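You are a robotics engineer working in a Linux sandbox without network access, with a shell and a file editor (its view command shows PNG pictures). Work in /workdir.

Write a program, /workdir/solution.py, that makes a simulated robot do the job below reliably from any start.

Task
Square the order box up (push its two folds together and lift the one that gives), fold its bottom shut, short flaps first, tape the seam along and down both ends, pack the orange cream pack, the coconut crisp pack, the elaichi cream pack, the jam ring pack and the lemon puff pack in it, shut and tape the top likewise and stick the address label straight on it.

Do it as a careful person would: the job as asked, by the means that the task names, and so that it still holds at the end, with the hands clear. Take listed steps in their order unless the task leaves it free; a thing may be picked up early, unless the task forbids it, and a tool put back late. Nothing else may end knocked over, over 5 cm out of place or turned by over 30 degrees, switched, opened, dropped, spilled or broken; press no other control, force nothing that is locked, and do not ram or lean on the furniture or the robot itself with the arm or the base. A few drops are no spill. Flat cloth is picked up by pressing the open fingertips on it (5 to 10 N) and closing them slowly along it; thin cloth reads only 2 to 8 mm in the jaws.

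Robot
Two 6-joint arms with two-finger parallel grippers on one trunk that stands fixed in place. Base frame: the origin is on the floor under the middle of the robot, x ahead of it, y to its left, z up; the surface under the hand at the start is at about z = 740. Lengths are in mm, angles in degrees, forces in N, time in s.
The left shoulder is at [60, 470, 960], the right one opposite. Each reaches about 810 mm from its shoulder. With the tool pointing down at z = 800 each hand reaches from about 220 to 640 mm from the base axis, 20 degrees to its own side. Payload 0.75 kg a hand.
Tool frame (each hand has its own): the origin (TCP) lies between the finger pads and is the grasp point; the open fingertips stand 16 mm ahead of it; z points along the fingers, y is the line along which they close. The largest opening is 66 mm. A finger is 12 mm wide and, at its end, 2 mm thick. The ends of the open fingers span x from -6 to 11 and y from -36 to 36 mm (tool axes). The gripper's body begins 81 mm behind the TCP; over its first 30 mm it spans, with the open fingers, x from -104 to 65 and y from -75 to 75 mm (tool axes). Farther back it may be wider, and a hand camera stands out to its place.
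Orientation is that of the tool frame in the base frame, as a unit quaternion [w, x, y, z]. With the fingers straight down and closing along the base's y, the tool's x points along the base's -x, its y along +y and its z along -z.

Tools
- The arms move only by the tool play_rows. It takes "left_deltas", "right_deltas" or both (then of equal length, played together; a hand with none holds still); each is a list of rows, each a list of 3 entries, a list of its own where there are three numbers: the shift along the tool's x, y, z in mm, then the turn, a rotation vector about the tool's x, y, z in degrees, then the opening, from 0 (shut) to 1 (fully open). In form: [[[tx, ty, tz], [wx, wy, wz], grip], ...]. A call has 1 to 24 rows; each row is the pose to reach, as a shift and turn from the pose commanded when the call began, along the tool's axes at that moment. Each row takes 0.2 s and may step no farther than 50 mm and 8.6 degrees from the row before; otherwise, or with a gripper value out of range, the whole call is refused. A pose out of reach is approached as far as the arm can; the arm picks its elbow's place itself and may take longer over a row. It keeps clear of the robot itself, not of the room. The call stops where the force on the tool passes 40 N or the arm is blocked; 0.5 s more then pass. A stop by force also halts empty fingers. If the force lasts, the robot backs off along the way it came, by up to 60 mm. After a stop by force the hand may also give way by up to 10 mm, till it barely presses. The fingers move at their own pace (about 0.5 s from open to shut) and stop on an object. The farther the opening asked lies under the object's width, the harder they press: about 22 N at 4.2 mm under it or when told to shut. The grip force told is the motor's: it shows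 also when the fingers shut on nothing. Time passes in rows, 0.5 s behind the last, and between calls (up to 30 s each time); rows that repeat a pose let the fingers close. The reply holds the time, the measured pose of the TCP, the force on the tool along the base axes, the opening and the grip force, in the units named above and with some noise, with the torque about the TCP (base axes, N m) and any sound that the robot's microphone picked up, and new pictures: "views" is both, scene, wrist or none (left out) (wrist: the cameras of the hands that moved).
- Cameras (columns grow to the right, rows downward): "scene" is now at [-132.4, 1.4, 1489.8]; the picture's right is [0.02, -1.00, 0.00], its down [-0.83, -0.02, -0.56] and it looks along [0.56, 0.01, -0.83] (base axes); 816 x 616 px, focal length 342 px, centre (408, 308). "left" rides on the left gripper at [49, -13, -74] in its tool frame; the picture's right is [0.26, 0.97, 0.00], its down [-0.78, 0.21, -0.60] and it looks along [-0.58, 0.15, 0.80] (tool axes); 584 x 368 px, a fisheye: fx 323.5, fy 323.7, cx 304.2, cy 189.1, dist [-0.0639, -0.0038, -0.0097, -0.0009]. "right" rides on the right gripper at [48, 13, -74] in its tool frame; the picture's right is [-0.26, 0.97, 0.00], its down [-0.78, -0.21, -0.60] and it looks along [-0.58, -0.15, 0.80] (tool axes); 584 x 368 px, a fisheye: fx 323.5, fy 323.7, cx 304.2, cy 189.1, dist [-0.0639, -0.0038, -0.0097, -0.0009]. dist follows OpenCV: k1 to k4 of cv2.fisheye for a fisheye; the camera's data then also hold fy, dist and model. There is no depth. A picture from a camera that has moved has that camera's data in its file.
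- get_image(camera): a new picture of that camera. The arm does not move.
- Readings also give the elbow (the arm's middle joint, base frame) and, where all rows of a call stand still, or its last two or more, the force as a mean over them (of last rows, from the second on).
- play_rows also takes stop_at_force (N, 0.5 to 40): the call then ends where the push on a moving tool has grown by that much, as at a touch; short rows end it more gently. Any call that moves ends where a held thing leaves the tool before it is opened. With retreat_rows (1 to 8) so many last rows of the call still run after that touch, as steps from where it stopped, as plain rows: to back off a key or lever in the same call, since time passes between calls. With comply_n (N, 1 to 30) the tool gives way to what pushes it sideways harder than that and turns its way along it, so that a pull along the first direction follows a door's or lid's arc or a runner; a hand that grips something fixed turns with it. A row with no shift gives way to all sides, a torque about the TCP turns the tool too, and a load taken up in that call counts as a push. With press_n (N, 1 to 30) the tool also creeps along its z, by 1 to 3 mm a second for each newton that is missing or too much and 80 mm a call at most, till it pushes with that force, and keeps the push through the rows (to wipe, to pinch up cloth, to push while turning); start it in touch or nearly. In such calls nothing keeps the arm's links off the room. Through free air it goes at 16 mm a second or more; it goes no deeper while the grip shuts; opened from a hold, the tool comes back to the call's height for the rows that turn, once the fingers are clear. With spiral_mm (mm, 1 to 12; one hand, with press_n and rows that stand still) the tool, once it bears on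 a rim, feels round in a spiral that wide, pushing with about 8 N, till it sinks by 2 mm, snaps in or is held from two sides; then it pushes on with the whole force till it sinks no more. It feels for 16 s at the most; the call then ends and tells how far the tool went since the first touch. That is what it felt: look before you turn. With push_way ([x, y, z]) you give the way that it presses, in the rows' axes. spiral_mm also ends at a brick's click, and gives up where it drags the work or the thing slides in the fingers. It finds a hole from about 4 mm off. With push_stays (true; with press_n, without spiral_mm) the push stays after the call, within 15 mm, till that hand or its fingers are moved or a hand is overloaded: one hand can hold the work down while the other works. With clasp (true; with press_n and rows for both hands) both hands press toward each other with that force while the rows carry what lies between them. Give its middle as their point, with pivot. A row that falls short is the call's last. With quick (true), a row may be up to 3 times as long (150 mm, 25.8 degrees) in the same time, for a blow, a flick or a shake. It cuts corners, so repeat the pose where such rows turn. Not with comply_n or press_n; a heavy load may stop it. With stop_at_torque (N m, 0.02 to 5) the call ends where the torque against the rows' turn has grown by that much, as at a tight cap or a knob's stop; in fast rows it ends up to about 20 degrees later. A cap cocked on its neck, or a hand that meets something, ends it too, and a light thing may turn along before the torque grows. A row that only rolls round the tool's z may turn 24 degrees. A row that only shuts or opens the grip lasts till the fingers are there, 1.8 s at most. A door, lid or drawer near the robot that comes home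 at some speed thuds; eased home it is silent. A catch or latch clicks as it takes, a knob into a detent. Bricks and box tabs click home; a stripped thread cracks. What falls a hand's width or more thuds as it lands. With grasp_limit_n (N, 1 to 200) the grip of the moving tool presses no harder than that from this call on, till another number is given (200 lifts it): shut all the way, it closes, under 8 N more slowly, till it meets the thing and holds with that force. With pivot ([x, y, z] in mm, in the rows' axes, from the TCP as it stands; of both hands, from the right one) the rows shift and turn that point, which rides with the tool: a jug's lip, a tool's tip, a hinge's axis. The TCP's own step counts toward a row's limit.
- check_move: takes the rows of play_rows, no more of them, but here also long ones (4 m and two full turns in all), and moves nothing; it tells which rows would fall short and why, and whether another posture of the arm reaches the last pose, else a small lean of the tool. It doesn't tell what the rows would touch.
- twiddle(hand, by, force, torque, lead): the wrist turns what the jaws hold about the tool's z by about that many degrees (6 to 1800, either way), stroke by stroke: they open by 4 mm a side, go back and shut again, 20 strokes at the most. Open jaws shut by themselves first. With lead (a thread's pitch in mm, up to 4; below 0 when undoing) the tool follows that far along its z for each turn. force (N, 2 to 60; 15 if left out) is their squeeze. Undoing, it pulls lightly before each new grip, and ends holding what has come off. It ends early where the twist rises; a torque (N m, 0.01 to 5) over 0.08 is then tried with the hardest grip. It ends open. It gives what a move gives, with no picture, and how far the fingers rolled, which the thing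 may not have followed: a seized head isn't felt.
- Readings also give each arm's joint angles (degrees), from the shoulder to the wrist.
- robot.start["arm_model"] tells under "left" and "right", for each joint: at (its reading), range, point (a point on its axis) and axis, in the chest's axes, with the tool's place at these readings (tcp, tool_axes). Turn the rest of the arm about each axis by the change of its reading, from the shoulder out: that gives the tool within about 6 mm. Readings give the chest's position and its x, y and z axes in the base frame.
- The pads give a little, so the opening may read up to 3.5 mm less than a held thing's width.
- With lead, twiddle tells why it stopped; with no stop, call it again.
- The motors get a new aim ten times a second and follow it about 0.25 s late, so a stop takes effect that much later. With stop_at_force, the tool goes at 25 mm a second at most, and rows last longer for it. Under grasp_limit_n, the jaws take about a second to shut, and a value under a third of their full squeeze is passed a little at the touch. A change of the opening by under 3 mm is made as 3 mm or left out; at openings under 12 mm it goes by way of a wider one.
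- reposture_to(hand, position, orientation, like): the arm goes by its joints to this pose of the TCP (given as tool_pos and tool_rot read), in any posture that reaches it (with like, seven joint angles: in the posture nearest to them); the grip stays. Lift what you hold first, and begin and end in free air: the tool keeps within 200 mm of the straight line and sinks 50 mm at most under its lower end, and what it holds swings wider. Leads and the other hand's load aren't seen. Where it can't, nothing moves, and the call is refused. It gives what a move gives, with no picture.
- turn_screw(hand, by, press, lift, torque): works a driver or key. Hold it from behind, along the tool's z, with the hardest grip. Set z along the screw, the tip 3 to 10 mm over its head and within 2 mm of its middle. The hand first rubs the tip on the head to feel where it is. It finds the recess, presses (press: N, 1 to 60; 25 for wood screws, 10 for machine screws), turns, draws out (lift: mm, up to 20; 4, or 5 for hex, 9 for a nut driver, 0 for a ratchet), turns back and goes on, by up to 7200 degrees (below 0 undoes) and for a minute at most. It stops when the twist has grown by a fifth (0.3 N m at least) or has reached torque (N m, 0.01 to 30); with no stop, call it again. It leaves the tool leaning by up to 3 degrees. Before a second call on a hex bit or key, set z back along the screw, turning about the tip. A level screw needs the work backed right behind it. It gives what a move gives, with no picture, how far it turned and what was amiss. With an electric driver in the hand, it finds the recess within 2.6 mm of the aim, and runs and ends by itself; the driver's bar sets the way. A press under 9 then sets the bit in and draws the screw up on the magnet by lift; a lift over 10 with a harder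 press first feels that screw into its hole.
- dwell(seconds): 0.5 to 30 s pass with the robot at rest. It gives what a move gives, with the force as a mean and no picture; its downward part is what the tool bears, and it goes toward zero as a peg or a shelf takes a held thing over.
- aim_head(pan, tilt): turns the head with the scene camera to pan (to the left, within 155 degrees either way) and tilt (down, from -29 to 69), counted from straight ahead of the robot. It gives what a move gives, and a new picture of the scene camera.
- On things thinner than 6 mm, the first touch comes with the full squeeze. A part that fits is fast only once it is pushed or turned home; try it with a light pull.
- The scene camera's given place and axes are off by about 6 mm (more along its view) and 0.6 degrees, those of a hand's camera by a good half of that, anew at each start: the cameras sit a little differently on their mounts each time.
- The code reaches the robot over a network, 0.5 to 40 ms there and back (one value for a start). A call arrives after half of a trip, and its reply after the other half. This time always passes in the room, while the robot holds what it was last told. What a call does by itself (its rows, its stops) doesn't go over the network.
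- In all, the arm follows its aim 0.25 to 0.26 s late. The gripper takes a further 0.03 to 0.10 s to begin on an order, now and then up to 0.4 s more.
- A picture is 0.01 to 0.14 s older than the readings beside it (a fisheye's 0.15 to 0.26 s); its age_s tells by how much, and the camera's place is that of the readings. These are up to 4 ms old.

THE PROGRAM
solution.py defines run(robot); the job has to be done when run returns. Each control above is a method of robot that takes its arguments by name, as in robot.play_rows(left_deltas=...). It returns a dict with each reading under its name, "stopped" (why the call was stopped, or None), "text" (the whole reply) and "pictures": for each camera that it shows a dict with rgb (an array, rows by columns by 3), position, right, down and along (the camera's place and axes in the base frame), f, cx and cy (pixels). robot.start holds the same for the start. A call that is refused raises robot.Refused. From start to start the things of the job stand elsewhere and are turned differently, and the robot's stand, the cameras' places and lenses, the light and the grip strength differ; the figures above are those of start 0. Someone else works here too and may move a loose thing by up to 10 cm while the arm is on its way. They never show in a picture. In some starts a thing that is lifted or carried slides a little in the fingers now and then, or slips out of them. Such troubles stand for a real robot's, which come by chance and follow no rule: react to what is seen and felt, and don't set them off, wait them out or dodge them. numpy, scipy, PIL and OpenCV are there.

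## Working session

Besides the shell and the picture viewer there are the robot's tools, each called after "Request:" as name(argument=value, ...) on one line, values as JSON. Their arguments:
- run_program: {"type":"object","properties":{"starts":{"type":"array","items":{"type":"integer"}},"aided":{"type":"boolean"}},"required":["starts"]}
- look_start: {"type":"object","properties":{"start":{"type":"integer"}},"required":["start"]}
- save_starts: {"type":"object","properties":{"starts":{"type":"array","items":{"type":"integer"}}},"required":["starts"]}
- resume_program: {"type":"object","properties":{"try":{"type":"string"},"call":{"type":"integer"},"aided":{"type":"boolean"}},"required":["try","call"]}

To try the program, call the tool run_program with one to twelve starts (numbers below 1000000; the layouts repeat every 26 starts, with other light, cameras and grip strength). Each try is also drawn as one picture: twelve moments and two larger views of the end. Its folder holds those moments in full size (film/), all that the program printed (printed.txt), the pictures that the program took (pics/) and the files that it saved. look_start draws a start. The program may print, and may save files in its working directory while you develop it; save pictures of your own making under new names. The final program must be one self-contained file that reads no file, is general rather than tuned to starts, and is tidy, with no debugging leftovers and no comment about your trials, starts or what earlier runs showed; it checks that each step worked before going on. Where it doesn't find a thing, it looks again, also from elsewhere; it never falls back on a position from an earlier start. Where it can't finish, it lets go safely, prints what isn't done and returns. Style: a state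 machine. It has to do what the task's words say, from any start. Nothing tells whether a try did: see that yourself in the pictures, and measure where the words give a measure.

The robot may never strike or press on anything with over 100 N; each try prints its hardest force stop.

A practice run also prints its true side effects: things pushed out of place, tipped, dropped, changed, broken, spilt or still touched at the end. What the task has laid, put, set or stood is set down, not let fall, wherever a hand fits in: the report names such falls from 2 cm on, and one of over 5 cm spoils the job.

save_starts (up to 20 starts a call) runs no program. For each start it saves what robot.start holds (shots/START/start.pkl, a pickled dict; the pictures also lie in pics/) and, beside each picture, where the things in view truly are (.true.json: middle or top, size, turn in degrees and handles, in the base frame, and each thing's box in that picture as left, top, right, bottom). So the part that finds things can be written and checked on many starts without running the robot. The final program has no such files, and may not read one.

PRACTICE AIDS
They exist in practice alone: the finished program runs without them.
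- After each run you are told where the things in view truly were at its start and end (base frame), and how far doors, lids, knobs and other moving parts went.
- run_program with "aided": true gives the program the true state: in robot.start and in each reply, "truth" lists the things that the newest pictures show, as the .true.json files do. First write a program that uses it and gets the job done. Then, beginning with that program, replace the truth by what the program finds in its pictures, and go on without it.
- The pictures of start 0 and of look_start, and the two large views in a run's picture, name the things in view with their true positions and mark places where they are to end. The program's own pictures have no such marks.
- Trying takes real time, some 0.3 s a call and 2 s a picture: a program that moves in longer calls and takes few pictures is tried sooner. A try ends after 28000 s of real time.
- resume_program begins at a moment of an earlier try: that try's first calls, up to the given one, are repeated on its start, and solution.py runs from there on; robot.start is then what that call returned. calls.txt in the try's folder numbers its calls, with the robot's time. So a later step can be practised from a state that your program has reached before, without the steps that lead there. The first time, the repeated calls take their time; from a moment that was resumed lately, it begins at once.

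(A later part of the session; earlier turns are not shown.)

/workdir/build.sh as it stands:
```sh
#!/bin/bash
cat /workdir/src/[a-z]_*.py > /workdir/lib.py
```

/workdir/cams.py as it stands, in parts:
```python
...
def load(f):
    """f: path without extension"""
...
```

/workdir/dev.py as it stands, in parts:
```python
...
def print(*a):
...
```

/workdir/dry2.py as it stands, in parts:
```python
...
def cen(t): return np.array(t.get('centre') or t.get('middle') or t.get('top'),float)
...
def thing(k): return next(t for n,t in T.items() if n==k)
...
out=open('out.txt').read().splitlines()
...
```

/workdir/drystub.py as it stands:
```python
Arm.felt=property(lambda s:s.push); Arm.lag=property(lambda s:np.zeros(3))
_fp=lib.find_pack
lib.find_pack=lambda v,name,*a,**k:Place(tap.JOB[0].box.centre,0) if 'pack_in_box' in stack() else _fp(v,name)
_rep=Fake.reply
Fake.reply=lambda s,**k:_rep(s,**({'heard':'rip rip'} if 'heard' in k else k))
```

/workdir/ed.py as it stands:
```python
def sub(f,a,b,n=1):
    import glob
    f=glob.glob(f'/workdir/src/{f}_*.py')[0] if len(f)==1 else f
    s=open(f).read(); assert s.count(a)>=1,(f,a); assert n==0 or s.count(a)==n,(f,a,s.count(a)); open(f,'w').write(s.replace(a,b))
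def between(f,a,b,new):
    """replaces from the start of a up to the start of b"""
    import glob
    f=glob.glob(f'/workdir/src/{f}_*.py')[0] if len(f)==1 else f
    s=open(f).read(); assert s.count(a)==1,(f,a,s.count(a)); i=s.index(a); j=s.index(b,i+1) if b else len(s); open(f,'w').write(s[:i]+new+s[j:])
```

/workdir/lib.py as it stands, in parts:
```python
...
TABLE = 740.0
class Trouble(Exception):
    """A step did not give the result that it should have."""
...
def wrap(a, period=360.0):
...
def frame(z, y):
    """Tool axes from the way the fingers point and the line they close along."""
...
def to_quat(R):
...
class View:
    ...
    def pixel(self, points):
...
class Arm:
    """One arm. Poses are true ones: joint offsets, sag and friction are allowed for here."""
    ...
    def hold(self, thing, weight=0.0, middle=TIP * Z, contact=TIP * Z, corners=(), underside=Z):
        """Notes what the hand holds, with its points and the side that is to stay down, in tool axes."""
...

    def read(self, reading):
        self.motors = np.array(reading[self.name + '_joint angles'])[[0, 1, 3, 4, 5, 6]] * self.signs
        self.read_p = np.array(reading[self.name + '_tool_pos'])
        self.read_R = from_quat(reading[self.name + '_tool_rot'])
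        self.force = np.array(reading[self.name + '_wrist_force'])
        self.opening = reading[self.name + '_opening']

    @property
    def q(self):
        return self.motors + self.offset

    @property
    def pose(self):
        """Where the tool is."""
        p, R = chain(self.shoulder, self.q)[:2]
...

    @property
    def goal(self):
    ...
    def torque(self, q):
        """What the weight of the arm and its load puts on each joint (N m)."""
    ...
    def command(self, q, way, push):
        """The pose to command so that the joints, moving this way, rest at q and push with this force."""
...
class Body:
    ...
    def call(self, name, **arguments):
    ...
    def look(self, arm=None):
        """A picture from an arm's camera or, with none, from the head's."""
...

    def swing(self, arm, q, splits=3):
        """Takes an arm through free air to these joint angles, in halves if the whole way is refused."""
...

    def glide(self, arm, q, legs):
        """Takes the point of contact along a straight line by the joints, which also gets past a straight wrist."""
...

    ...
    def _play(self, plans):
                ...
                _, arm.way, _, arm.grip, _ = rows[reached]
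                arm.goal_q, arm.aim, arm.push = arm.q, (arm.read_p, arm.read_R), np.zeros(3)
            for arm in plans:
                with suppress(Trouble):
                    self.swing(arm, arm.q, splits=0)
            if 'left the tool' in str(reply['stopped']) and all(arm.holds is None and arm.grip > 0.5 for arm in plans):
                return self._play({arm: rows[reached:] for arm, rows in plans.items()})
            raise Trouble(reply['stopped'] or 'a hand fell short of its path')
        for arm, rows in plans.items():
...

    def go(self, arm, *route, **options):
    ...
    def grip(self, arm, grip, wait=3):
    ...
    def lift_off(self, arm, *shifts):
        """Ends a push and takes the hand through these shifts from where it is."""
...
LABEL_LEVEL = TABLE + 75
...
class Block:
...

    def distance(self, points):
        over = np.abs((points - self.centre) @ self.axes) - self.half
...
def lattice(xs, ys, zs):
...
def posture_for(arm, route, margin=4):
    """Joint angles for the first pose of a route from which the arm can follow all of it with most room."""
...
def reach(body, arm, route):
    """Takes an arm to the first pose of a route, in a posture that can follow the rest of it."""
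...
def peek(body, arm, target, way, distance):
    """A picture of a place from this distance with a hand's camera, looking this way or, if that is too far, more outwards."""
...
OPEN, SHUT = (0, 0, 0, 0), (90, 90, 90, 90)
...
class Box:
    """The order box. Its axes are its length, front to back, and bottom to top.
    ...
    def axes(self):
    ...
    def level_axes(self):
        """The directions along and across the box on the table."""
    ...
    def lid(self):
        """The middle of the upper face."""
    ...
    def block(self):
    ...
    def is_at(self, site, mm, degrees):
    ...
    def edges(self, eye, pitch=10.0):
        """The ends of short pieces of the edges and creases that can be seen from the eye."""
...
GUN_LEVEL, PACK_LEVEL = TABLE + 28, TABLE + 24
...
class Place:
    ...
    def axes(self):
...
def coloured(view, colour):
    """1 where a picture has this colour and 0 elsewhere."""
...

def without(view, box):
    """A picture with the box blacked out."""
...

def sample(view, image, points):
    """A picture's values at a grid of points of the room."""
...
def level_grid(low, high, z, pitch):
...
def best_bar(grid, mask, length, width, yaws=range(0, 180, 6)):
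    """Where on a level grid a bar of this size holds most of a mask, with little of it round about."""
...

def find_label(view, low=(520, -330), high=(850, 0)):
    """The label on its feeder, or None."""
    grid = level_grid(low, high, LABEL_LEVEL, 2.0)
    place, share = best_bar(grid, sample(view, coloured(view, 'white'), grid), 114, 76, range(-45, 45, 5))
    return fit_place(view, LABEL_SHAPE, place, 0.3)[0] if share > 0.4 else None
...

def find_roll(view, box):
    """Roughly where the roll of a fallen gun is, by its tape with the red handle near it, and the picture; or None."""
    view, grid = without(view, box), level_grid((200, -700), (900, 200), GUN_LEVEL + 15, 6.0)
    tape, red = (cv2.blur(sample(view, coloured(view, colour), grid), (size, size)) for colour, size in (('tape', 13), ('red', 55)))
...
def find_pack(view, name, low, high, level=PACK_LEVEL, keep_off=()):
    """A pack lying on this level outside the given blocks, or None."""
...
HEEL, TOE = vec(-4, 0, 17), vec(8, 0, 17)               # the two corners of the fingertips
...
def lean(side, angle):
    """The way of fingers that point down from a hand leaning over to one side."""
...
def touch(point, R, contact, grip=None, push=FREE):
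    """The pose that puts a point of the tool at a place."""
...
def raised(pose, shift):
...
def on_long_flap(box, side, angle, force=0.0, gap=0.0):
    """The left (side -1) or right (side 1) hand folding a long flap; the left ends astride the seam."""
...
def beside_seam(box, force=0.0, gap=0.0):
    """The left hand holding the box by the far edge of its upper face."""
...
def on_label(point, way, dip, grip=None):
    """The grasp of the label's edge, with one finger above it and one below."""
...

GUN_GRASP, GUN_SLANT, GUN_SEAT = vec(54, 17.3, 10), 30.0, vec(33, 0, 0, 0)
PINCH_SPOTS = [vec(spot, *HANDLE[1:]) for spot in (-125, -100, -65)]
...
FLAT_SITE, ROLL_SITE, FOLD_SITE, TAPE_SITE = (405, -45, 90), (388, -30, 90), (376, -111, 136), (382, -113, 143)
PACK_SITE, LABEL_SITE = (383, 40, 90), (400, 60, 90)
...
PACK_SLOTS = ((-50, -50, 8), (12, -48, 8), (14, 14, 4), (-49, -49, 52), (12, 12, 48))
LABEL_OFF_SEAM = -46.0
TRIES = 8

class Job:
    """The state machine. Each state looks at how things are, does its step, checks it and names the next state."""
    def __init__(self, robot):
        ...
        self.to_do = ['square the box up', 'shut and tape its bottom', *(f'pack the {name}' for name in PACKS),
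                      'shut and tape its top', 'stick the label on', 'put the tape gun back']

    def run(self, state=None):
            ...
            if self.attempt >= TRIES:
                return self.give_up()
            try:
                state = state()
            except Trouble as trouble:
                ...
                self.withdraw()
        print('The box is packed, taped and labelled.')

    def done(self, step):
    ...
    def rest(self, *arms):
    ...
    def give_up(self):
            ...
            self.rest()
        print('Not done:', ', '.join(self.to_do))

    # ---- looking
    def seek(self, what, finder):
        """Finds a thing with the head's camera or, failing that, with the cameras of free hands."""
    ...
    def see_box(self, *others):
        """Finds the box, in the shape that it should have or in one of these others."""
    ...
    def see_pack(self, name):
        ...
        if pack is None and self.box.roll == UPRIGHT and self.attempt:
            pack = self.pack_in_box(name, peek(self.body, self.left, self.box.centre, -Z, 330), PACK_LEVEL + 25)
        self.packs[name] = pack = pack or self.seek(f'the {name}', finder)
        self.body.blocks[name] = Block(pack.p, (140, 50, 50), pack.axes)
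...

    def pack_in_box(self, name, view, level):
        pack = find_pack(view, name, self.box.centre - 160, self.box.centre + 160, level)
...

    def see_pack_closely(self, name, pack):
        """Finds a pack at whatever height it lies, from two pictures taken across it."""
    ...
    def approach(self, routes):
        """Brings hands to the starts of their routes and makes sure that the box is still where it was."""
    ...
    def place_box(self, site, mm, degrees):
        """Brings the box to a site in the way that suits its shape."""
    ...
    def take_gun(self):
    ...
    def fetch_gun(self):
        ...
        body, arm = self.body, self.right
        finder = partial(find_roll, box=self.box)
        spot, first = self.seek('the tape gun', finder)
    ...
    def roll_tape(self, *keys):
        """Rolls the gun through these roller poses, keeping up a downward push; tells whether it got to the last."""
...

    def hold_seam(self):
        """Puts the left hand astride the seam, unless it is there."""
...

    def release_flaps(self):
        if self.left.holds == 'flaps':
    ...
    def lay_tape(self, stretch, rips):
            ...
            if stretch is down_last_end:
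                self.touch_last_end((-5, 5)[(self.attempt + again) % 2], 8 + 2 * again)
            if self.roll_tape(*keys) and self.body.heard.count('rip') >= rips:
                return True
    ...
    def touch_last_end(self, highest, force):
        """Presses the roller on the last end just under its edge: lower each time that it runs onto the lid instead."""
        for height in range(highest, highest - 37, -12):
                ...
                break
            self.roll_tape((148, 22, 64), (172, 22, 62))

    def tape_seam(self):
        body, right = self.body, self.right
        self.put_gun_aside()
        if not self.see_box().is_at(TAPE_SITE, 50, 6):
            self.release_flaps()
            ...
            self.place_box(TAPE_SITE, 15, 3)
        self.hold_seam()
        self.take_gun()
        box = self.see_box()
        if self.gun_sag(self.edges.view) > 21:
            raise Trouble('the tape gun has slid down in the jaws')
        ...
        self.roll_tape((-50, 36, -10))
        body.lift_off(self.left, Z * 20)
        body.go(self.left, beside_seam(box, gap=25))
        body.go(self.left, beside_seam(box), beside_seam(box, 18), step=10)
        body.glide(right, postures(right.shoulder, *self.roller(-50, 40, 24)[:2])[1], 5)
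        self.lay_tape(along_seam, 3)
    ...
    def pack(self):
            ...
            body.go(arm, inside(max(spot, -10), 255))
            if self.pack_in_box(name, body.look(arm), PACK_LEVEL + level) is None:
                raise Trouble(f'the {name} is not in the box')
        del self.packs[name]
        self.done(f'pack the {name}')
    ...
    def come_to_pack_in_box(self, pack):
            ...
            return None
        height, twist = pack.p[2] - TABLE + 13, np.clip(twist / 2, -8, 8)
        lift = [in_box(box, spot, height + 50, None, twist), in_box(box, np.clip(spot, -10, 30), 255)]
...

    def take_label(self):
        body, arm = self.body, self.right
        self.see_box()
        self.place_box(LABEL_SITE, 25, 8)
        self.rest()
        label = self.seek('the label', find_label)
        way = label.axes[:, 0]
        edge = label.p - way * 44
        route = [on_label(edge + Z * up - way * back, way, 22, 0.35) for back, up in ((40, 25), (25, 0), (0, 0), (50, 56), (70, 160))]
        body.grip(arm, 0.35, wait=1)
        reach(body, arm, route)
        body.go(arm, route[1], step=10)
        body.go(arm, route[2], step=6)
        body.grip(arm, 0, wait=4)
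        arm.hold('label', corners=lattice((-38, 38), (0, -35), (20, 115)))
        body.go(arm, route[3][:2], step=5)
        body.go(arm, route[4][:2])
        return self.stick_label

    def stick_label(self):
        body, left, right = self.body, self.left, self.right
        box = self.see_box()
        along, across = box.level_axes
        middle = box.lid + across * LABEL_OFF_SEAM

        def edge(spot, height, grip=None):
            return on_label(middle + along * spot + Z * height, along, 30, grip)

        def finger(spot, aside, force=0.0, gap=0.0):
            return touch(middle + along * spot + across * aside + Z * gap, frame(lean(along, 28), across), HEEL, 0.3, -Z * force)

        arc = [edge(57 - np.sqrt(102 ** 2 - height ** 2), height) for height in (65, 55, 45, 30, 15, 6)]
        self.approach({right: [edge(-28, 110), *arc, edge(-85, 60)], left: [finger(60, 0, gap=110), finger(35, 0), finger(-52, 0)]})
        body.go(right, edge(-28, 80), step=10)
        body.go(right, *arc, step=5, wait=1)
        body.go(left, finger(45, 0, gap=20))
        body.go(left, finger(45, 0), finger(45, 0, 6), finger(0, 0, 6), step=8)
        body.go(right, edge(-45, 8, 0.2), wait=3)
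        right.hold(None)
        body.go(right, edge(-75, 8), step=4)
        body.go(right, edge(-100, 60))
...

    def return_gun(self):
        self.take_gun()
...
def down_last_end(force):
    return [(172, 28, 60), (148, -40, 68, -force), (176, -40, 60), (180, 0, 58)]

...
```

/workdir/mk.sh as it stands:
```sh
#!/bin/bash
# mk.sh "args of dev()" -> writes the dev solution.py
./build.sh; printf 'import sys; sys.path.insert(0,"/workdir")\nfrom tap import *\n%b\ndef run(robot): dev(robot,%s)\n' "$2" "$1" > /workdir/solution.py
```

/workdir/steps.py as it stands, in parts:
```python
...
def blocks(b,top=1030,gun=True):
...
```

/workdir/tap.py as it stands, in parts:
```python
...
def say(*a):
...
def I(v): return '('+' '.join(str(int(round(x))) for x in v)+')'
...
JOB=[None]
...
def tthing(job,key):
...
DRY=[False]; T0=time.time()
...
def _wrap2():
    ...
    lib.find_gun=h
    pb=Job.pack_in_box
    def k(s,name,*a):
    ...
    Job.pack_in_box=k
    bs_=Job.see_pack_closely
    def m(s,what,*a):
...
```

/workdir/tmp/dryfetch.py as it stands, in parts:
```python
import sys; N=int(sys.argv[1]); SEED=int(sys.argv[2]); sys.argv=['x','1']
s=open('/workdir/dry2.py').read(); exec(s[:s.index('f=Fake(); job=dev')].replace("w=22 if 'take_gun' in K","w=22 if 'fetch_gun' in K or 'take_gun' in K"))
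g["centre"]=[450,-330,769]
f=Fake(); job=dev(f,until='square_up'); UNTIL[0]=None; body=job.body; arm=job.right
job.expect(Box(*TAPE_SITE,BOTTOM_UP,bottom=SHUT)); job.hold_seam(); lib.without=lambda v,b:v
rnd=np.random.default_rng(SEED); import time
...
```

View /workdir/tmp/m.png

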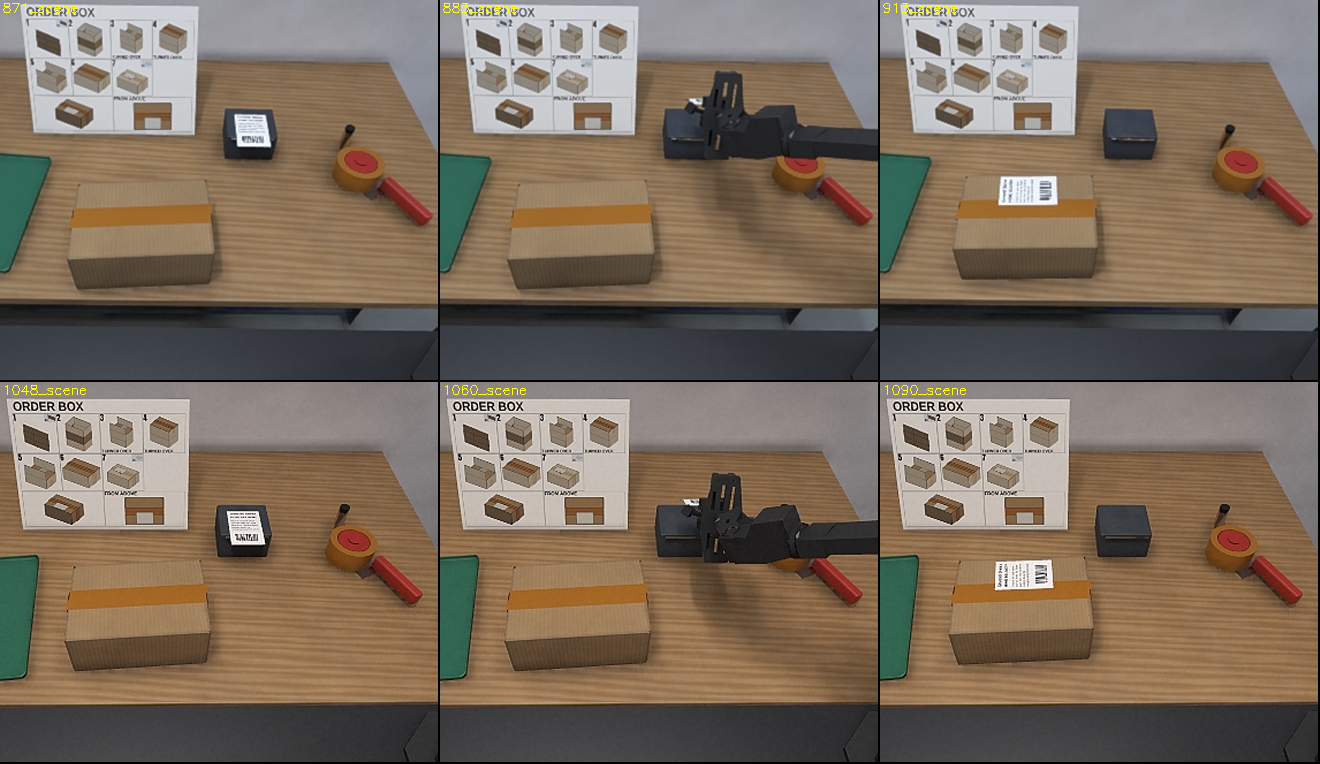

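```bash
cd /workdir && cat > tmp/e2.py <<'EOF'
import sys; sys.path.insert(0,'/workdir')
from ed import *
between('b','    def swing(self, arm, q, splits=3):','    def glide(self','''    def _send(self, arm, q, aim):
        like = np.insert((q - arm.offset) * arm.signs, 2, 0.0)
        return self.call('reposture_to', hand=arm.name, position=aim[0].tolist(), orientation=to_quat(aim[1]), like=like.tolist())

    def _after_stop(self, moved):
        """A stop cancels the aims of both arms. Those that moved stay where they are; one that held still pushes again."""
        for arm in self.arms:
            if arm in moved:
                arm.goal_q, arm.push = arm.q, np.zeros(3)
                arm.aim = arm.command(arm.q, arm.way, arm.push)
            try:
                self._send(arm, arm.goal_q, arm.aim)
            except Trouble:
                arm.aim = (arm.read_p, arm.read_R)

    def swing(self, arm, q, splits=3):
        """Takes an arm through free air to these joint angles, in halves if the whole way is refused."""
        way = np.clip(arm.way + (q - arm.q) / 0.15, -1, 1)
        aim = arm.command(q, way, np.zeros(3))
        try:
            reply = self._send(arm, q, aim)
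        except Trouble:
            if not splits:
                raise
            self.swing(arm, (arm.goal_q + q) / 2, splits - 1)
            return self.swing(arm, q, splits - 1)
        arm.goal_q, arm.way, arm.aim, arm.push = q, way, aim, np.zeros(3)
        if reply['stopped']:
            self._after_stop([arm])
            raise Trouble(reply['stopped'].split(';')[0])

''')
sub('b',"""                arm.goal_q, arm.aim, arm.push = arm.q, (arm.read_p, arm.read_R), np.zeros(3)
            for arm in plans:
                with suppress(Trouble):
                    self.swing(arm, arm.q, splits=0)
""","""            self._after_stop(plans)
""")
sub('b',"raise Trouble(reply['stopped'] or 'a hand fell short of its path')","raise Trouble((reply['stopped'] or 'a hand fell short of its path').split(';')[0])")
# last end
sub('h',"""                self.touch_last_end((-5, 5)[(self.attempt + again) % 2], 8 + 2 * again)
""","""                edge = self.touch_last_end((-5, 5)[(self.attempt + again) % 2], 8 + 2 * again)
                keys = [(spot, edge + height, *more) for spot, height, *more in keys]
""")
sub('h','''"""Presses the roller on the last end just under its edge: lower each time that it runs onto the lid instead."""''','''"""Presses the roller on the last end's edge, lower each time that it runs onto the lid instead; gives the height."""''')
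sub('h',"""            self.roll_tape((148, 22, 64), (172, 22, 62))
""","""            self.roll_tape((148, 22, 64), (172, 22, 62))
        return max(height, -24)
""")
sub('h',"""    return [(172, 28, 60), (148, -40, 68, -force), (176, -40, 60), (180, 0, 58)]""","""    \"\"\"Heights after the first count from the edge. The roller leaves the edge, where it can hang, and starts lower down.\"\"\"
    return [(172, 28, 60), (166, 0, 66), (166, -19, 66), (148, -19, 68, -force), (148, -36, 68, -force), (176, -36, 60), (180, 10, 58)]""")
sub('h',"if not self.see_box().is_at(TAPE_SITE, 50, 6):","if not self.see_box().is_at(TAPE_SITE, 50 if self.left.holds else 20, 6):")
sub('h',"height, twist = pack.p[2] - TABLE + 13, np.clip(twist / 2, -8, 8)","height, twist = max(pack.p[2] - TABLE + 7, 39), np.clip(twist / 2, -8, 8)")
sub('h',"""            if self.pack_in_box(name, body.look(arm), PACK_LEVEL + level) is None:
                raise Trouble(f'the {name} is not in the box')
""","")
between('h',"    def pack_in_box(self, name","    def see_pack_closely","")
sub('h',"""            pack = self.pack_in_box(name, peek(self.body, self.left, self.box.centre, -Z, 330), PACK_LEVEL + 25)
""","""            view, centre = peek(self.body, self.left, self.box.centre, -Z, 330), self.box.centre
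            pack = find_pack(view, name, centre - 160, centre + 160, PACK_LEVEL + 25)
            pack = pack if pack and self.box.block.distance(pack.p) < 0 else None
""")
# find_roll without the leaflet
between('f',"def without(view, box):","def sample(",'''def without(view, *solids):
    """A picture with convex solids, given by their corners, blacked out."""
    view = copy(view)
    view.rgb = view.rgb.copy()
    for corners in solids:
        cv2.fillConvexPoly(view.rgb, cv2.convexHull(np.rint(view.pixel(corners.reshape(-1, 3))).astype(np.int32)), (0, 0, 0))
    return view


''')
sub('f',"def find_roll(view, box):","def find_roll(view, others):")
sub('f',"without(view, box), level_grid","without(view, *others), level_grid")
sub('h',"finder = partial(find_roll, box=self.box)","finder = partial(find_roll, others=(self.box.panels, body.blocks['leaflet'].corners))")
sub('d',"""    def distance(self, points):""","""    @property
    def corners(self):
        return self.centre + (lattice(*[(-1, 1)] * 3) * self.half) @ self.axes.T

    def distance(self, points):""")
# label
sub('f','''def find_label(view, low=(520, -330), high=(850, 0)):
    """The label on its feeder, or None."""
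    grid = level_grid(low, high, LABEL_LEVEL, 2.0)
    place, share = best_bar(grid, sample(view, coloured(view, 'white'), grid), 114, 76, range(-45, 45, 5))''','''def find_label(view, low=(520, -330), high=(850, 0), level=LABEL_LEVEL, yaw=0):
    """The label lying level, on its feeder unless told otherwise, or None."""
    grid = level_grid(low, high, level, 2.0)
    place, share = best_bar(grid, sample(view, coloured(view, 'white'), grid), 114, 76, yaw + np.arange(-45, 45, 5))''')
between('h',"    def take_label(self):","    def return_gun(self):",'''    def take_label(self):
        body, arm = self.body, self.right
        if arm.holds != 'label':
            self.see_box()
            self.place_box(LABEL_SITE, 25, 8)
            self.rest()
            label = self.seek('the label', find_label)
            way = label.axes[:, 0]
            edge = label.p - way * 44 + Z * (0, -4, 4)[self.attempt % 3]
            route = [on_label(edge + Z * up - way * back, way, 22) for back, up in ((40, 25), (25, 0), (0, 0), (50, 56), (70, 160))]
            body.grip(arm, 0.35, wait=1)
            reach(body, arm, route)
            body.go(arm, route[1], step=10)
            body.go(arm, route[2], step=6)
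            body.grip(arm, 0, wait=4)
            arm.hold('label', corners=lattice((-38, 38), (0, -35), (20, 115)))
            body.go(arm, route[3], step=5)
            body.go(arm, route[4])
        if find_label(body.look()) is not None:
            arm.hold(None)
            raise Trouble('the label has stayed on its feeder')
        return self.lay_label

    def lay_label(self):
        """Lets the label's far end down on the lid, pins it with the left hand, and draws the right one off it."""
        body, left, right = self.body, self.left, self.right
        if right.holds == 'label':
            box = self.see_box()
            edge, finger = partial(on_label_over, box), partial(on_stuck_label, box)
            arc = [edge(57 - np.sqrt(102 ** 2 - height ** 2), height) for height in (65, 55, 45, 30, 15, 6)]
            self.approach({right: [edge(-28, 110), *arc, edge(-85, 60)], left: [finger(60, 0, gap=110), finger(35, 0), finger(-52, 0)]})
            body.go(right, edge(-28, 80), step=10)
            body.go(right, *arc, step=5, wait=1)
            body.go(left, finger(45, 0, gap=20))
            body.go(left, finger(45, 0), finger(45, 0, 6), finger(0, 0, 6), step=8)
            right.hold(None)
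            body.go(right, edge(-45, 8, 0.2), wait=3)
            body.go(right, edge(-75, 8), step=4)
            body.go(right, edge(-100, 60))
            body.go(left, finger(-52, 0, 6), finger(-52, 0), finger(-52, 0, gap=30), step=10)
        return self.rub_label

    def rub_label(self):
        self.rest()
        box = self.see_box()
        label = find_label(self.edges.view, box.lid - 150, box.lid + 150, box.lid[2], box.yaw)
        if label is None:
            print('The label is not on the box.')
            return self.take_label
        spot, aside = box.level_axes @ (label.p - box.lid) - (0, LABEL_OFF_SEAM)

        def finger(along, across, *more):
            return on_stuck_label(box, spot + along, np.clip(aside + across, -36, 120), *more)

        self.approach({self.left: [finger(0, 0, 0, 60), finger(-52, 22), finger(52, -22)]})
        for across in (0, 24, -24):
            self.body.go(self.left, finger(0, across, 0, 8), finger(0, across), *[finger(along, across, 6) for along in (0, -52, 52)],
                         finger(52, across), finger(52, across, 0, 8), step=10)
        self.body.lift_off(self.left, Z * 60)
        self.rest()
        if abs(label.yaw - box.yaw) < 10:
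            self.done('stick the label on straight')
        return self.return_gun

''')
sub('h',"'stick the label on', 'put","'stick the label on straight', 'put")
sub('h',"LABEL_OFF_SEAM = -46.0\n","")
sub('h',"        print('The box is packed, taped and labelled.')","        print('Not done: ' + ', '.join(self.to_do) if self.to_do else 'The box is packed, taped and labelled.')")
sub('h',"        print('Not done:', ', '.join(self.to_do))\n","")
sub('h',"                return self.give_up()\n","                self.give_up()\n                break\n")
sub('g','''GUN_GRASP, GUN_SLANT''','''def on_label_over(box, spot, height, grip=None):
    """The same grasp over the label's place on the lid."""
    along, across = box.level_axes
    return on_label(box.lid + along * spot + across * LABEL_OFF_SEAM + Z * height, along, 30, grip)


def on_stuck_label(box, spot, aside, force=0.0, gap=0.0):
    """Fingertips on the label's place, leaning so far that they slide."""
    along, across = box.level_axes
    point = box.lid + along * spot + across * (LABEL_OFF_SEAM + aside) + Z * gap
    return touch(point, frame(lean(along, 28), across), HEEL, 0.3, -Z * force)


LABEL_OFF_SEAM = -46.0
GUN_GRASP, GUN_SLANT''')
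EOF
python tmp/e2.py && ./build.sh; grep -n "LABEL_LEVEL" src/*.py | head; python - <<'EOF'
s=open('/workdir/tap.py').read()
a=s.index("    pb=Job.pack_in_box"); b=s.index("    bs_=Job.see_pack_closely")
s=s[:a]+"""    fl=lib.find_label
    def k(view,*a):
        r=fl(view,*a); say('   ',JOB[0].body.robot.n,'find_label',r and f'{I(r.p)} {r.yaw:.1f}','T'+tthing(JOB[0],'label')) if JOB[0] and not DRY[0] else 0; return r
    lib.find_label=k
"""+s[b:]
open('/workdir/tap.py','w').write(s)
EOF
cat dry2.py | cut -c1-220
```

```text
src/c_calib.py:5:LABEL_LEVEL = TABLE + 75
src/c_calib.py:96:        blocks[on_label, 2, -1] += 0.3 * np.clip(points[on_label, 2] - LABEL_LEVEL, -5, 5)
src/f_things.py:158:def find_label(view, low=(520, -330), high=(850, 0), level=LABEL_LEVEL, yaw=0):
"""kinematic dry run of the whole job with stubbed vision: python dry2.py start [noise seed]"""
import sys,os,json,traceback; sys.path.insert(0,'/workdir')
from tap import *
import tap,lib
tap.DRY[0]=True
S=int(sys.argv[1]); NOISE=float(sys.argv[2]) if len(sys.argv)>2 else 0; rnd=np.random.default_rng(int(sys.argv[3]) if len(sys.argv)>3 else S)
st=pickle.load(open(f'/workdir/shots/{S}/start.pkl','rb'))
import glob
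T={}
for f in glob.glob(f'/workdir/shots/{S}/**/*.true.json',recursive=True):
    j=json.load(open(f)); j=j if isinstance(j,list) else j.get('things',j)
    T.update({t['name']:t for t in j})
def cen(t): return np.array(t.get('centre') or t.get('middle') or t.get('top'),float)
def stack(): return [t.name for t in traceback.extract_stack()]
class Fake:
    class Refused(Exception): pass
    def __init__(s):
        s.r={k:v for k,v in st.items() if k!='pictures'}; s.r['stopped']=None; s.start=dict(s.r); s.t=0
        s.arms={n:Arm(n,s.start) for n in('left','right')}; s.aim={n:a.aim for n,a in s.arms.items()}; s.q={n:a.motors for n,a in s.arms.items()}; s.low={}; s.w={'left':0,'right':0}
    def check(s):
        b=tap.JOB[0].body; P={a.name:outline(a,s.q[a.name]) for a in b.arms}
        A=np.vstack([p for p,_ in P.values()]); r=np.concatenate([r for _,r in P.values()])
        vals=[('hands',(cdist(P['left'][0],P['right'][0])-P['left'][1][:,None]-P['right'][1]).min()),('table',(A[:,2]-r).min()-740),('stand',(FURNITURE[1].distance(A)-r).min()),('pitch',min(abs(q[4]) for q in s.q.values(
        vals+=[(k,(bl.distance(A)-r).min()) for k,bl in b.blocks.items() if k in('feeder','leaflet')]
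        st_=[n for n in stack() if n in STATES][-1:]
        for k,v in vals:
            k=(k,)+tuple(st_)
            if v<s.low.get(k,(1e9,))[0]: s.low[k]=(round(float(v)),where(),[I(chain(a.shoulder,s.q[a.name])[0]) for a in b.arms])
    def put(s,name,p,R,near):
        a=getattr(tap.JOB[0],name); qs=postures(a.shoulder,p,R)
        if not qs: say('OUT OF REACH',name,I(p),where()); return
        q=min(qs,key=lambda q:np.abs(q-near).sum()); s.q[name]=q
        q=q+SAG+SAG_PER_NM*a.torque(q); p,R=chain(a.shoulder,q)[:2]
        s.r[name+'_joint angles']=np.insert(q*a.signs,2,0).tolist(); s.r[name+'_tool_pos']=p.tolist(); s.r[name+'_tool_rot']=to_quat(R)
    def reply(s,**k): s.r['time']=s.t; return dict(s.r,**k)
    def play_rows(s,**k):
        Q={}; K=stack()
        for name in s.arms:
            rows=k.get(name+'_deltas')
            if not rows: continue
            p0,R0=s.aim[name]; last=(p0,R0); n=len(rows)
            for t,w,g in rows:
                p,R=p0+R0@t,R0@turn(w); d=turn_of(last[1].T@R)
                if np.linalg.norm(p-last[0])>50 or np.linalg.norm(d)>8.6: raise s.Refused(f'step {np.linalg.norm(p-last[0]):.0f} mm {np.linalg.norm(d):.1f} deg')
                last=(p,R); s.put(name,p,R,s.q[name]); Q.setdefault(name,[]).append(s.q[name])
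            s.aim[name]=last
            w=22 if 'take_gun' in K else 46 if 'take_pack' in K else 3 if 'carry_box' in K else s.w[name]
            s.w[name]=w if 66*g<w else 0; s.r[name+'_opening']=max(66*g,s.w[name])
        for i in range(0,n,2):
            for name in Q: s.q[name]=Q[name][i]
            s.check()
        s.t+=n*.2+.5; return s.reply(heard='rip') if 'roll_tape' in K else s.reply()
    def reposture_to(s,hand,position,orientation,like):
        s.aim[hand]=(np.array(position),from_quat(orientation)); s.put(hand,*s.aim[hand],np.array(like)[[0,1,3,4,5,6]]*s.arms[hand].signs); s.t+=3; s.check(); return s.reply()
    def dwell(s,seconds): s.t+=seconds; return s.reply()
    def aim_head(s,**k): return s.reply()
    def get_image(s,camera):
        return s.reply(pictures={camera:dict(rgb=np.zeros((4,4,3),np.uint8),position=[0,0,1500],right=[0,-1,0],down=[-1,0,0],along=[0,0,-1],f=330,cx=292,cy=184)})
def thing(k): return next(t for n,t in T.items() if n==k)
moved=[None]
class E:
    def __init__(s,v): s.view=v
    def search(s,box,*a):
        job=tap.JOB[0]; K=stack()
        if 'survey' in K:
            t=thing('order box'); return replace(box,x=cen(t)[0],y=cen(t)[1],yaw=t['yaw']%180)
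        key=(box.roll,box.shear,box.bottom,box.top,round(box.x),round(box.y))
        if 'approach' not in K and box is job.box and key!=moved[0]:
            box=replace(box,x=box.x+rnd.uniform(-1,1)*8*NOISE,y=box.y+rnd.uniform(-1,1)*8*NOISE,yaw=box.yaw+rnd.uniform(-1,1)*3*NOISE)
            moved[0]=(box.roll,box.shear,box.bottom,box.top,round(box.x),round(box.y))
        return box
    def rate(s,b): j=tap.JOB[0].box; return -abs(b.roll-j.roll)-abs(b.shear-j.shear)
    def clarity(s,b): return .2
    def settle(s,b): return b
    def fit_flaps(s,b,*a): return b
    def fit_shear(s,b,a): return b
lib.EdgeMap=E
lib.white_balance=lambda v:np.ones(3); lib.calibrate=lambda *a:None
lib.find_label=lambda v:Place(cen(thing('address label'))*(1,1,0)+Z*LABEL_LEVEL,wrap(thing('address label')['yaw'],90))
g=dict(centre=[rnd.uniform(409,474),rnd.uniform(-343,-203),769],yaw=rnd.uniform(-25,25))
T.setdefault('order box',dict(centre=[476,193,742],yaw=-80))
lib.find_gun=lambda v:tap.JOB[0].gun or Place(cen(g)*(1,1,0)+Z*GUN_LEVEL,g['yaw'])
lib.find_pack=lambda v,name,*a:Place(cen(thing(name))*(1,1,0)+Z*PACK_LEVEL,thing(name)['yaw'])
lib.fit_place=lambda v,sh,p,*a:(p,.9); lib.taped=lambda v,s,a:np.ones(len(s),bool)
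class Sil:
    def __init__(s,*a): pass
    def fit(s,pose,steps): return np.zeros(len(steps)),.9
lib.Silhouette=Sil; lib.find_roller=lambda v,p:np.array([rnd.uniform(-2,6),rnd.uniform(0,20)])
if os.path.exists('/workdir/drystub.py'): exec(open('/workdir/drystub.py').read())
os.makedirs(f'/workdir/tmp/dry{S}',exist_ok=True); os.chdir(f'/workdir/tmp/dry{S}')
f=Fake(); job=dev(f,troubles=int(os.environ.get('TR',0)))
out=open('out.txt').read().splitlines()
print('\n'.join(l[:200] for l in out if not l.startswith('    ') or os.environ.get('V') or 'File' in l) if not os.environ.get('Q') else '\n'.join(l[:200] for l in out if '!!' in l or 'END' in l or 'Error' in l or 'OUT OF
lim=dict(hands=15,table=0,stand=15,pitch=6,room=4,torque=-100,torqueL=-100,feeder=8,leaflet=15)
for k,v in f.low.items():
    if v[0]<lim[k[0]]: print('LOW',k,v)
```

```bash
cd /workdir && python - <<'EOF'
from ed import *
sub('/workdir/dry2.py',"lib.find_label=lambda v:Place(cen(thing('address label'))*(1,1,0)+Z*LABEL_LEVEL,wrap(thing('address label')['yaw'],90))",
"""def _fl(v,*a):
    j=tap.JOB[0]
    if a: return Place(j.box.lid+j.box.level_axes[1]*-46+rnd.uniform(-10,10,3)*(1,1,0),j.box.yaw+2)
    return None if j.right.holds=='label' else Place(cen(thing('address label'))*(1,1,0)+Z*LABEL_LEVEL,wrap(thing('address label')['yaw'],90))
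lib.find_label=_fl""")
sub('/workdir/dry2.py','g=dict(centre=[rnd.uniform(409,474),rnd.uniform(-343,-203),769],yaw=rnd.uniform(-25,25))','g=dict(centre=[rnd.uniform(409,474),rnd.uniform(-343,-290),769],yaw=rnd.uniform(-25,25))')
EOF
sed -i 's/on_label\b/flat/g' src/c_calib.py; grep -n "flat" src/c_calib.py; ./build.sh; for s in 2 3 5; do Q=1 python dry2.py $s 1 | grep -vE "'pitch'|'table'" | cut -c1-170; done
cat > tmp/holdmap.py <<'EOF'
import sys; sys.path.insert(0,'/workdir')
from tap import *
st=pickle.load(open('/workdir/shots/1/start.pkl','rb')); L=Arm('left',st)
for roll in (180,0):
  for yaw in (137,143,149):
    print(roll,yaw)
    for dx in (-40,-20,0,20,40):
        row=''
        for dy in (-40,-20,0,20,40):
            b=Box(382+dx,-113+dy,yaw,roll,bottom=SHUT); pose=on_long_flap(b,-1,90,15)
            try: q=posture_for(L,[raised(pose,Z*60),pose]); row+=f' {L.torque(q)[1]:4.1f}'
            except Trouble: row+='    x'
        print(dx,row)
EOF
python tmp/holdmap.py | paste - - - - - - 
```

```text
74:def adjust(views, shifts, prior, points, sightings, flat):
95:        blocks[flat, 2, 2] += 0.3
96:        blocks[flat, 2, -1] += 0.3 * np.clip(points[flat, 2] - LABEL_LEVEL, -5, 5)
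98:        flat = full[..., 3:].reshape(2 * len(which), -1)
99:        normal = flat.T @ flat - blocks[..., 3:].reshape(-1, 6 * count + 1).T @ solved.reshape(-1, 6 * count + 1)
131:        flat = (np.abs(points - label) < (45, 30, 8)).all(1) & (gate < 1)
132:        shifts, miss = adjust(views, shifts, prior, points, sightings, flat)
The box is packed, taped and labelled.
  !! 912 The box is packed, taped and labelled.
END 912 t=1785 real=10
LOW ('hands', 'tape_seam') (11, 'tape_seam:2100/lay_tape:2065/roll_tape:1830', ['(376 -2 937)', '(248 7 1129)'])
LOW ('torque', 'tape_seam') (-107, 'tape_seam:2102/lay_tape:2065/roll_tape:1830', ['(377 15 844)', '(146 129 948)'])
LOW ('feeder', 'take_label') (-20, 'take_label:2248', ['(254 519 1101)', '(641 -185 848)'])
The box is packed, taped and labelled.
  !! 912 The box is packed, taped and labelled.
END 912 t=1786 real=10
LOW ('hands', 'tape_seam') (10, 'tape_seam:2100/lay_tape:2065/roll_tape:1830', ['(371 -4 943)', '(242 -3 1129)'])
LOW ('torque', 'tape_seam') (-107, 'tape_seam:2102/lay_tape:2065/roll_tape:1830', ['(378 11 844)', '(144 118 945)'])
LOW ('torque', 'check_tape') (-101, 'check_tape:2107/release_flaps:2045/lift_off:409', ['(379 9 849)', '(152 105 1117)'])
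LOW ('feeder', 'take_label') (-20, 'take_label:2248', ['(254 519 1101)', '(639 -190 848)'])
The box is packed, taped and labelled.
  !! 936 The box is packed, taped and labelled.
END 936 t=1827 real=12
LOW ('hands', 'tape_seam') (11, 'tape_seam:2102/lay_tape:2065/roll_tape:1830', ['(380 11 932)', '(189 100 1025)'])
LOW ('torque', 'tape_seam') (-104, 'tape_seam:2102/lay_tape:2065/roll_tape:1830', ['(371 4 843)', '(134 104 945)'])
LOW ('feeder', 'take_label') (-21, 'take_label:2248', ['(254 519 1101)', '(578 -188 844)'])
180 137	-40     x    x    x  7.3  7.0	-20     x  8.2  7.8  7.5  7.1	0     x  8.4  8.0  7.6  7.3	20     x    x  8.2  7.8  7.5	40     x    x    x  8.0  7.7
180 143	-40     x    x    x    x  7.0	-20     x    x  7.8  7.5  7.1	0     x    x  8.0  7.7  7.3	20     x    x  8.2  7.8  7.5	40     x    x    x  8.1  7.7
180 149	-40     x    x    x    x    x	-20     x    x    x  7.5  7.2	0     x    x  8.1  7.7  7.4	20     x    x  8.3  7.9  7.5	40     x    x    x  8.1  7.7
0 137	-40     x    x  7.7  7.3  7.0	-20     x  8.1  7.8  7.5  7.2	0   8.6  8.3  8.0  7.7  7.3	20   8.8  8.5  8.1  7.8  7.5	40     x  8.6  8.3  8.0  7.7
0 143	-40     x    x    x  7.4  7.1	-20     x  8.2  7.8  7.5  7.2	0   8.6  8.3  8.0  7.7  7.4	20   8.8  8.5  8.1  7.8  7.5	40     x  8.6  8.3  8.0  7.7
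0 149	-40     x    x    x    x  7.1	-20     x    x  7.9  7.6  7.2	0     x  8.3  8.0  7.7  7.4	20   8.9  8.5  8.2  7.9  7.6	40     x  8.7  8.4  8.0  7.7
```

```bash
cd /workdir && python - <<'EOF'
from ed import *
sub('c',"sightings, flat)","sightings, labelled)",2)
sub('c',"blocks[flat, 2, 2]","blocks[labelled, 2, 2]")
sub('c',"blocks[flat, 2, -1] += 0.3 * np.clip(points[flat, 2]","blocks[labelled, 2, -1] += 0.3 * np.clip(points[labelled, 2]")
sub('c',"        flat = (np.abs(points - label)","        labelled = (np.abs(points - label)")
between('h',"    def hold_seam(self):","    def release_flaps",'''    def hold_box(self):
        """Presses the left hand on the far edge of the lid, unless it is there; tape must hold the flaps down by now."""
        body, arm, box = self.body, self.left, self.box
        if arm.holds is None:
            self.approach({arm: [beside_seam(box, gap=60), beside_seam(box)]})
        elif arm.grip > 0.5:
            body.lift_off(arm, Z * 20)
        else:
            return
        body.go(arm, beside_seam(box, gap=25))
        body.go(arm, beside_seam(box), beside_seam(box, 18), step=10)
        arm.hold('flaps')

''')
sub('h',"""        self.hold_seam()
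        self.take_gun()
        box = self.see_box()
""","""        if self.left.holds is None:
            self.hold_box()
        self.take_gun()
        self.see_box()
""")
sub('h',"""        body.lift_off(self.left, Z * 20)
        body.go(self.left, beside_seam(box, gap=25))
        body.go(self.left, beside_seam(box), beside_seam(box, 18), step=10)
""","""        self.hold_box()
""")
EOF
git diff --stat 2>/dev/null | tail -1; diff <(sed 's/on_label/labelled/g' src_087/c_calib.py) src/c_calib.py; ./build.sh; sed -i 's/pose=on_long_flap(b,-1,90,15)/pose=beside_seam(b)/' tmp/holdmap.py;  python tmp/holdmap.py | paste - - - - - -; sed -i 's/job.hold_seam()/job.hold_box()/' tmp/dryfetch.py
```

```text
180 137	-40   8.2  7.8  7.5  7.2  6.9	-20     x  8.1  7.8  7.5  7.2	0     x  8.4  8.0  7.7  7.4	20     x    x  8.3  8.0  7.7	40     x    x    x  8.3  7.9
180 143	-40   8.0  7.7  7.3  7.0  6.7	-20   8.2  7.9  7.5  7.2  6.9	0     x  8.1  7.8  7.5  7.2	20     x  8.4  8.0  7.7  7.4	40     x    x  8.3  8.0  7.7
180 149	-40   7.8  7.5  7.2  6.9  6.6	-20   8.0  7.7  7.4  7.1  6.8	0   8.3  7.9  7.6  7.3  7.0	20     x  8.2  7.8  7.5  7.2	40     x    x  8.1  7.8  7.5
0 137	-40   8.1  7.8  7.6  7.3  7.0	-20   8.3  8.0  7.8  7.5  7.2	0   8.6  8.3  8.0  7.7  7.4	20   8.8  8.5  8.2  7.9  7.7	40     x  8.7  8.4  8.2  7.9
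0 143	-40   8.0  7.7  7.4  7.1  6.8	-20   8.2  7.9  7.6  7.3  7.0	0   8.4  8.1  7.8  7.5  7.2	20   8.6  8.3  8.0  7.7  7.5	40   8.8  8.5  8.2  8.0  7.7
0 149	-40   7.8  7.5  7.2  6.9  6.7	-20   8.0  7.7  7.4  7.1  6.9	0   8.2  7.9  7.6  7.3  7.1	20   8.4  8.1  7.8  7.6  7.3	40   8.6  8.3  8.1  7.8  7.5
```

```bash
cd /workdir && ./mk.sh "troubles=10" && Q=1 python dry2.py 2 1 | grep -vE "LOW" | cut -c1-170
```

```text
The box is packed, taped and labelled.
  !! 910 The box is packed, taped and labelled.
END 910 t=1780 real=10
```

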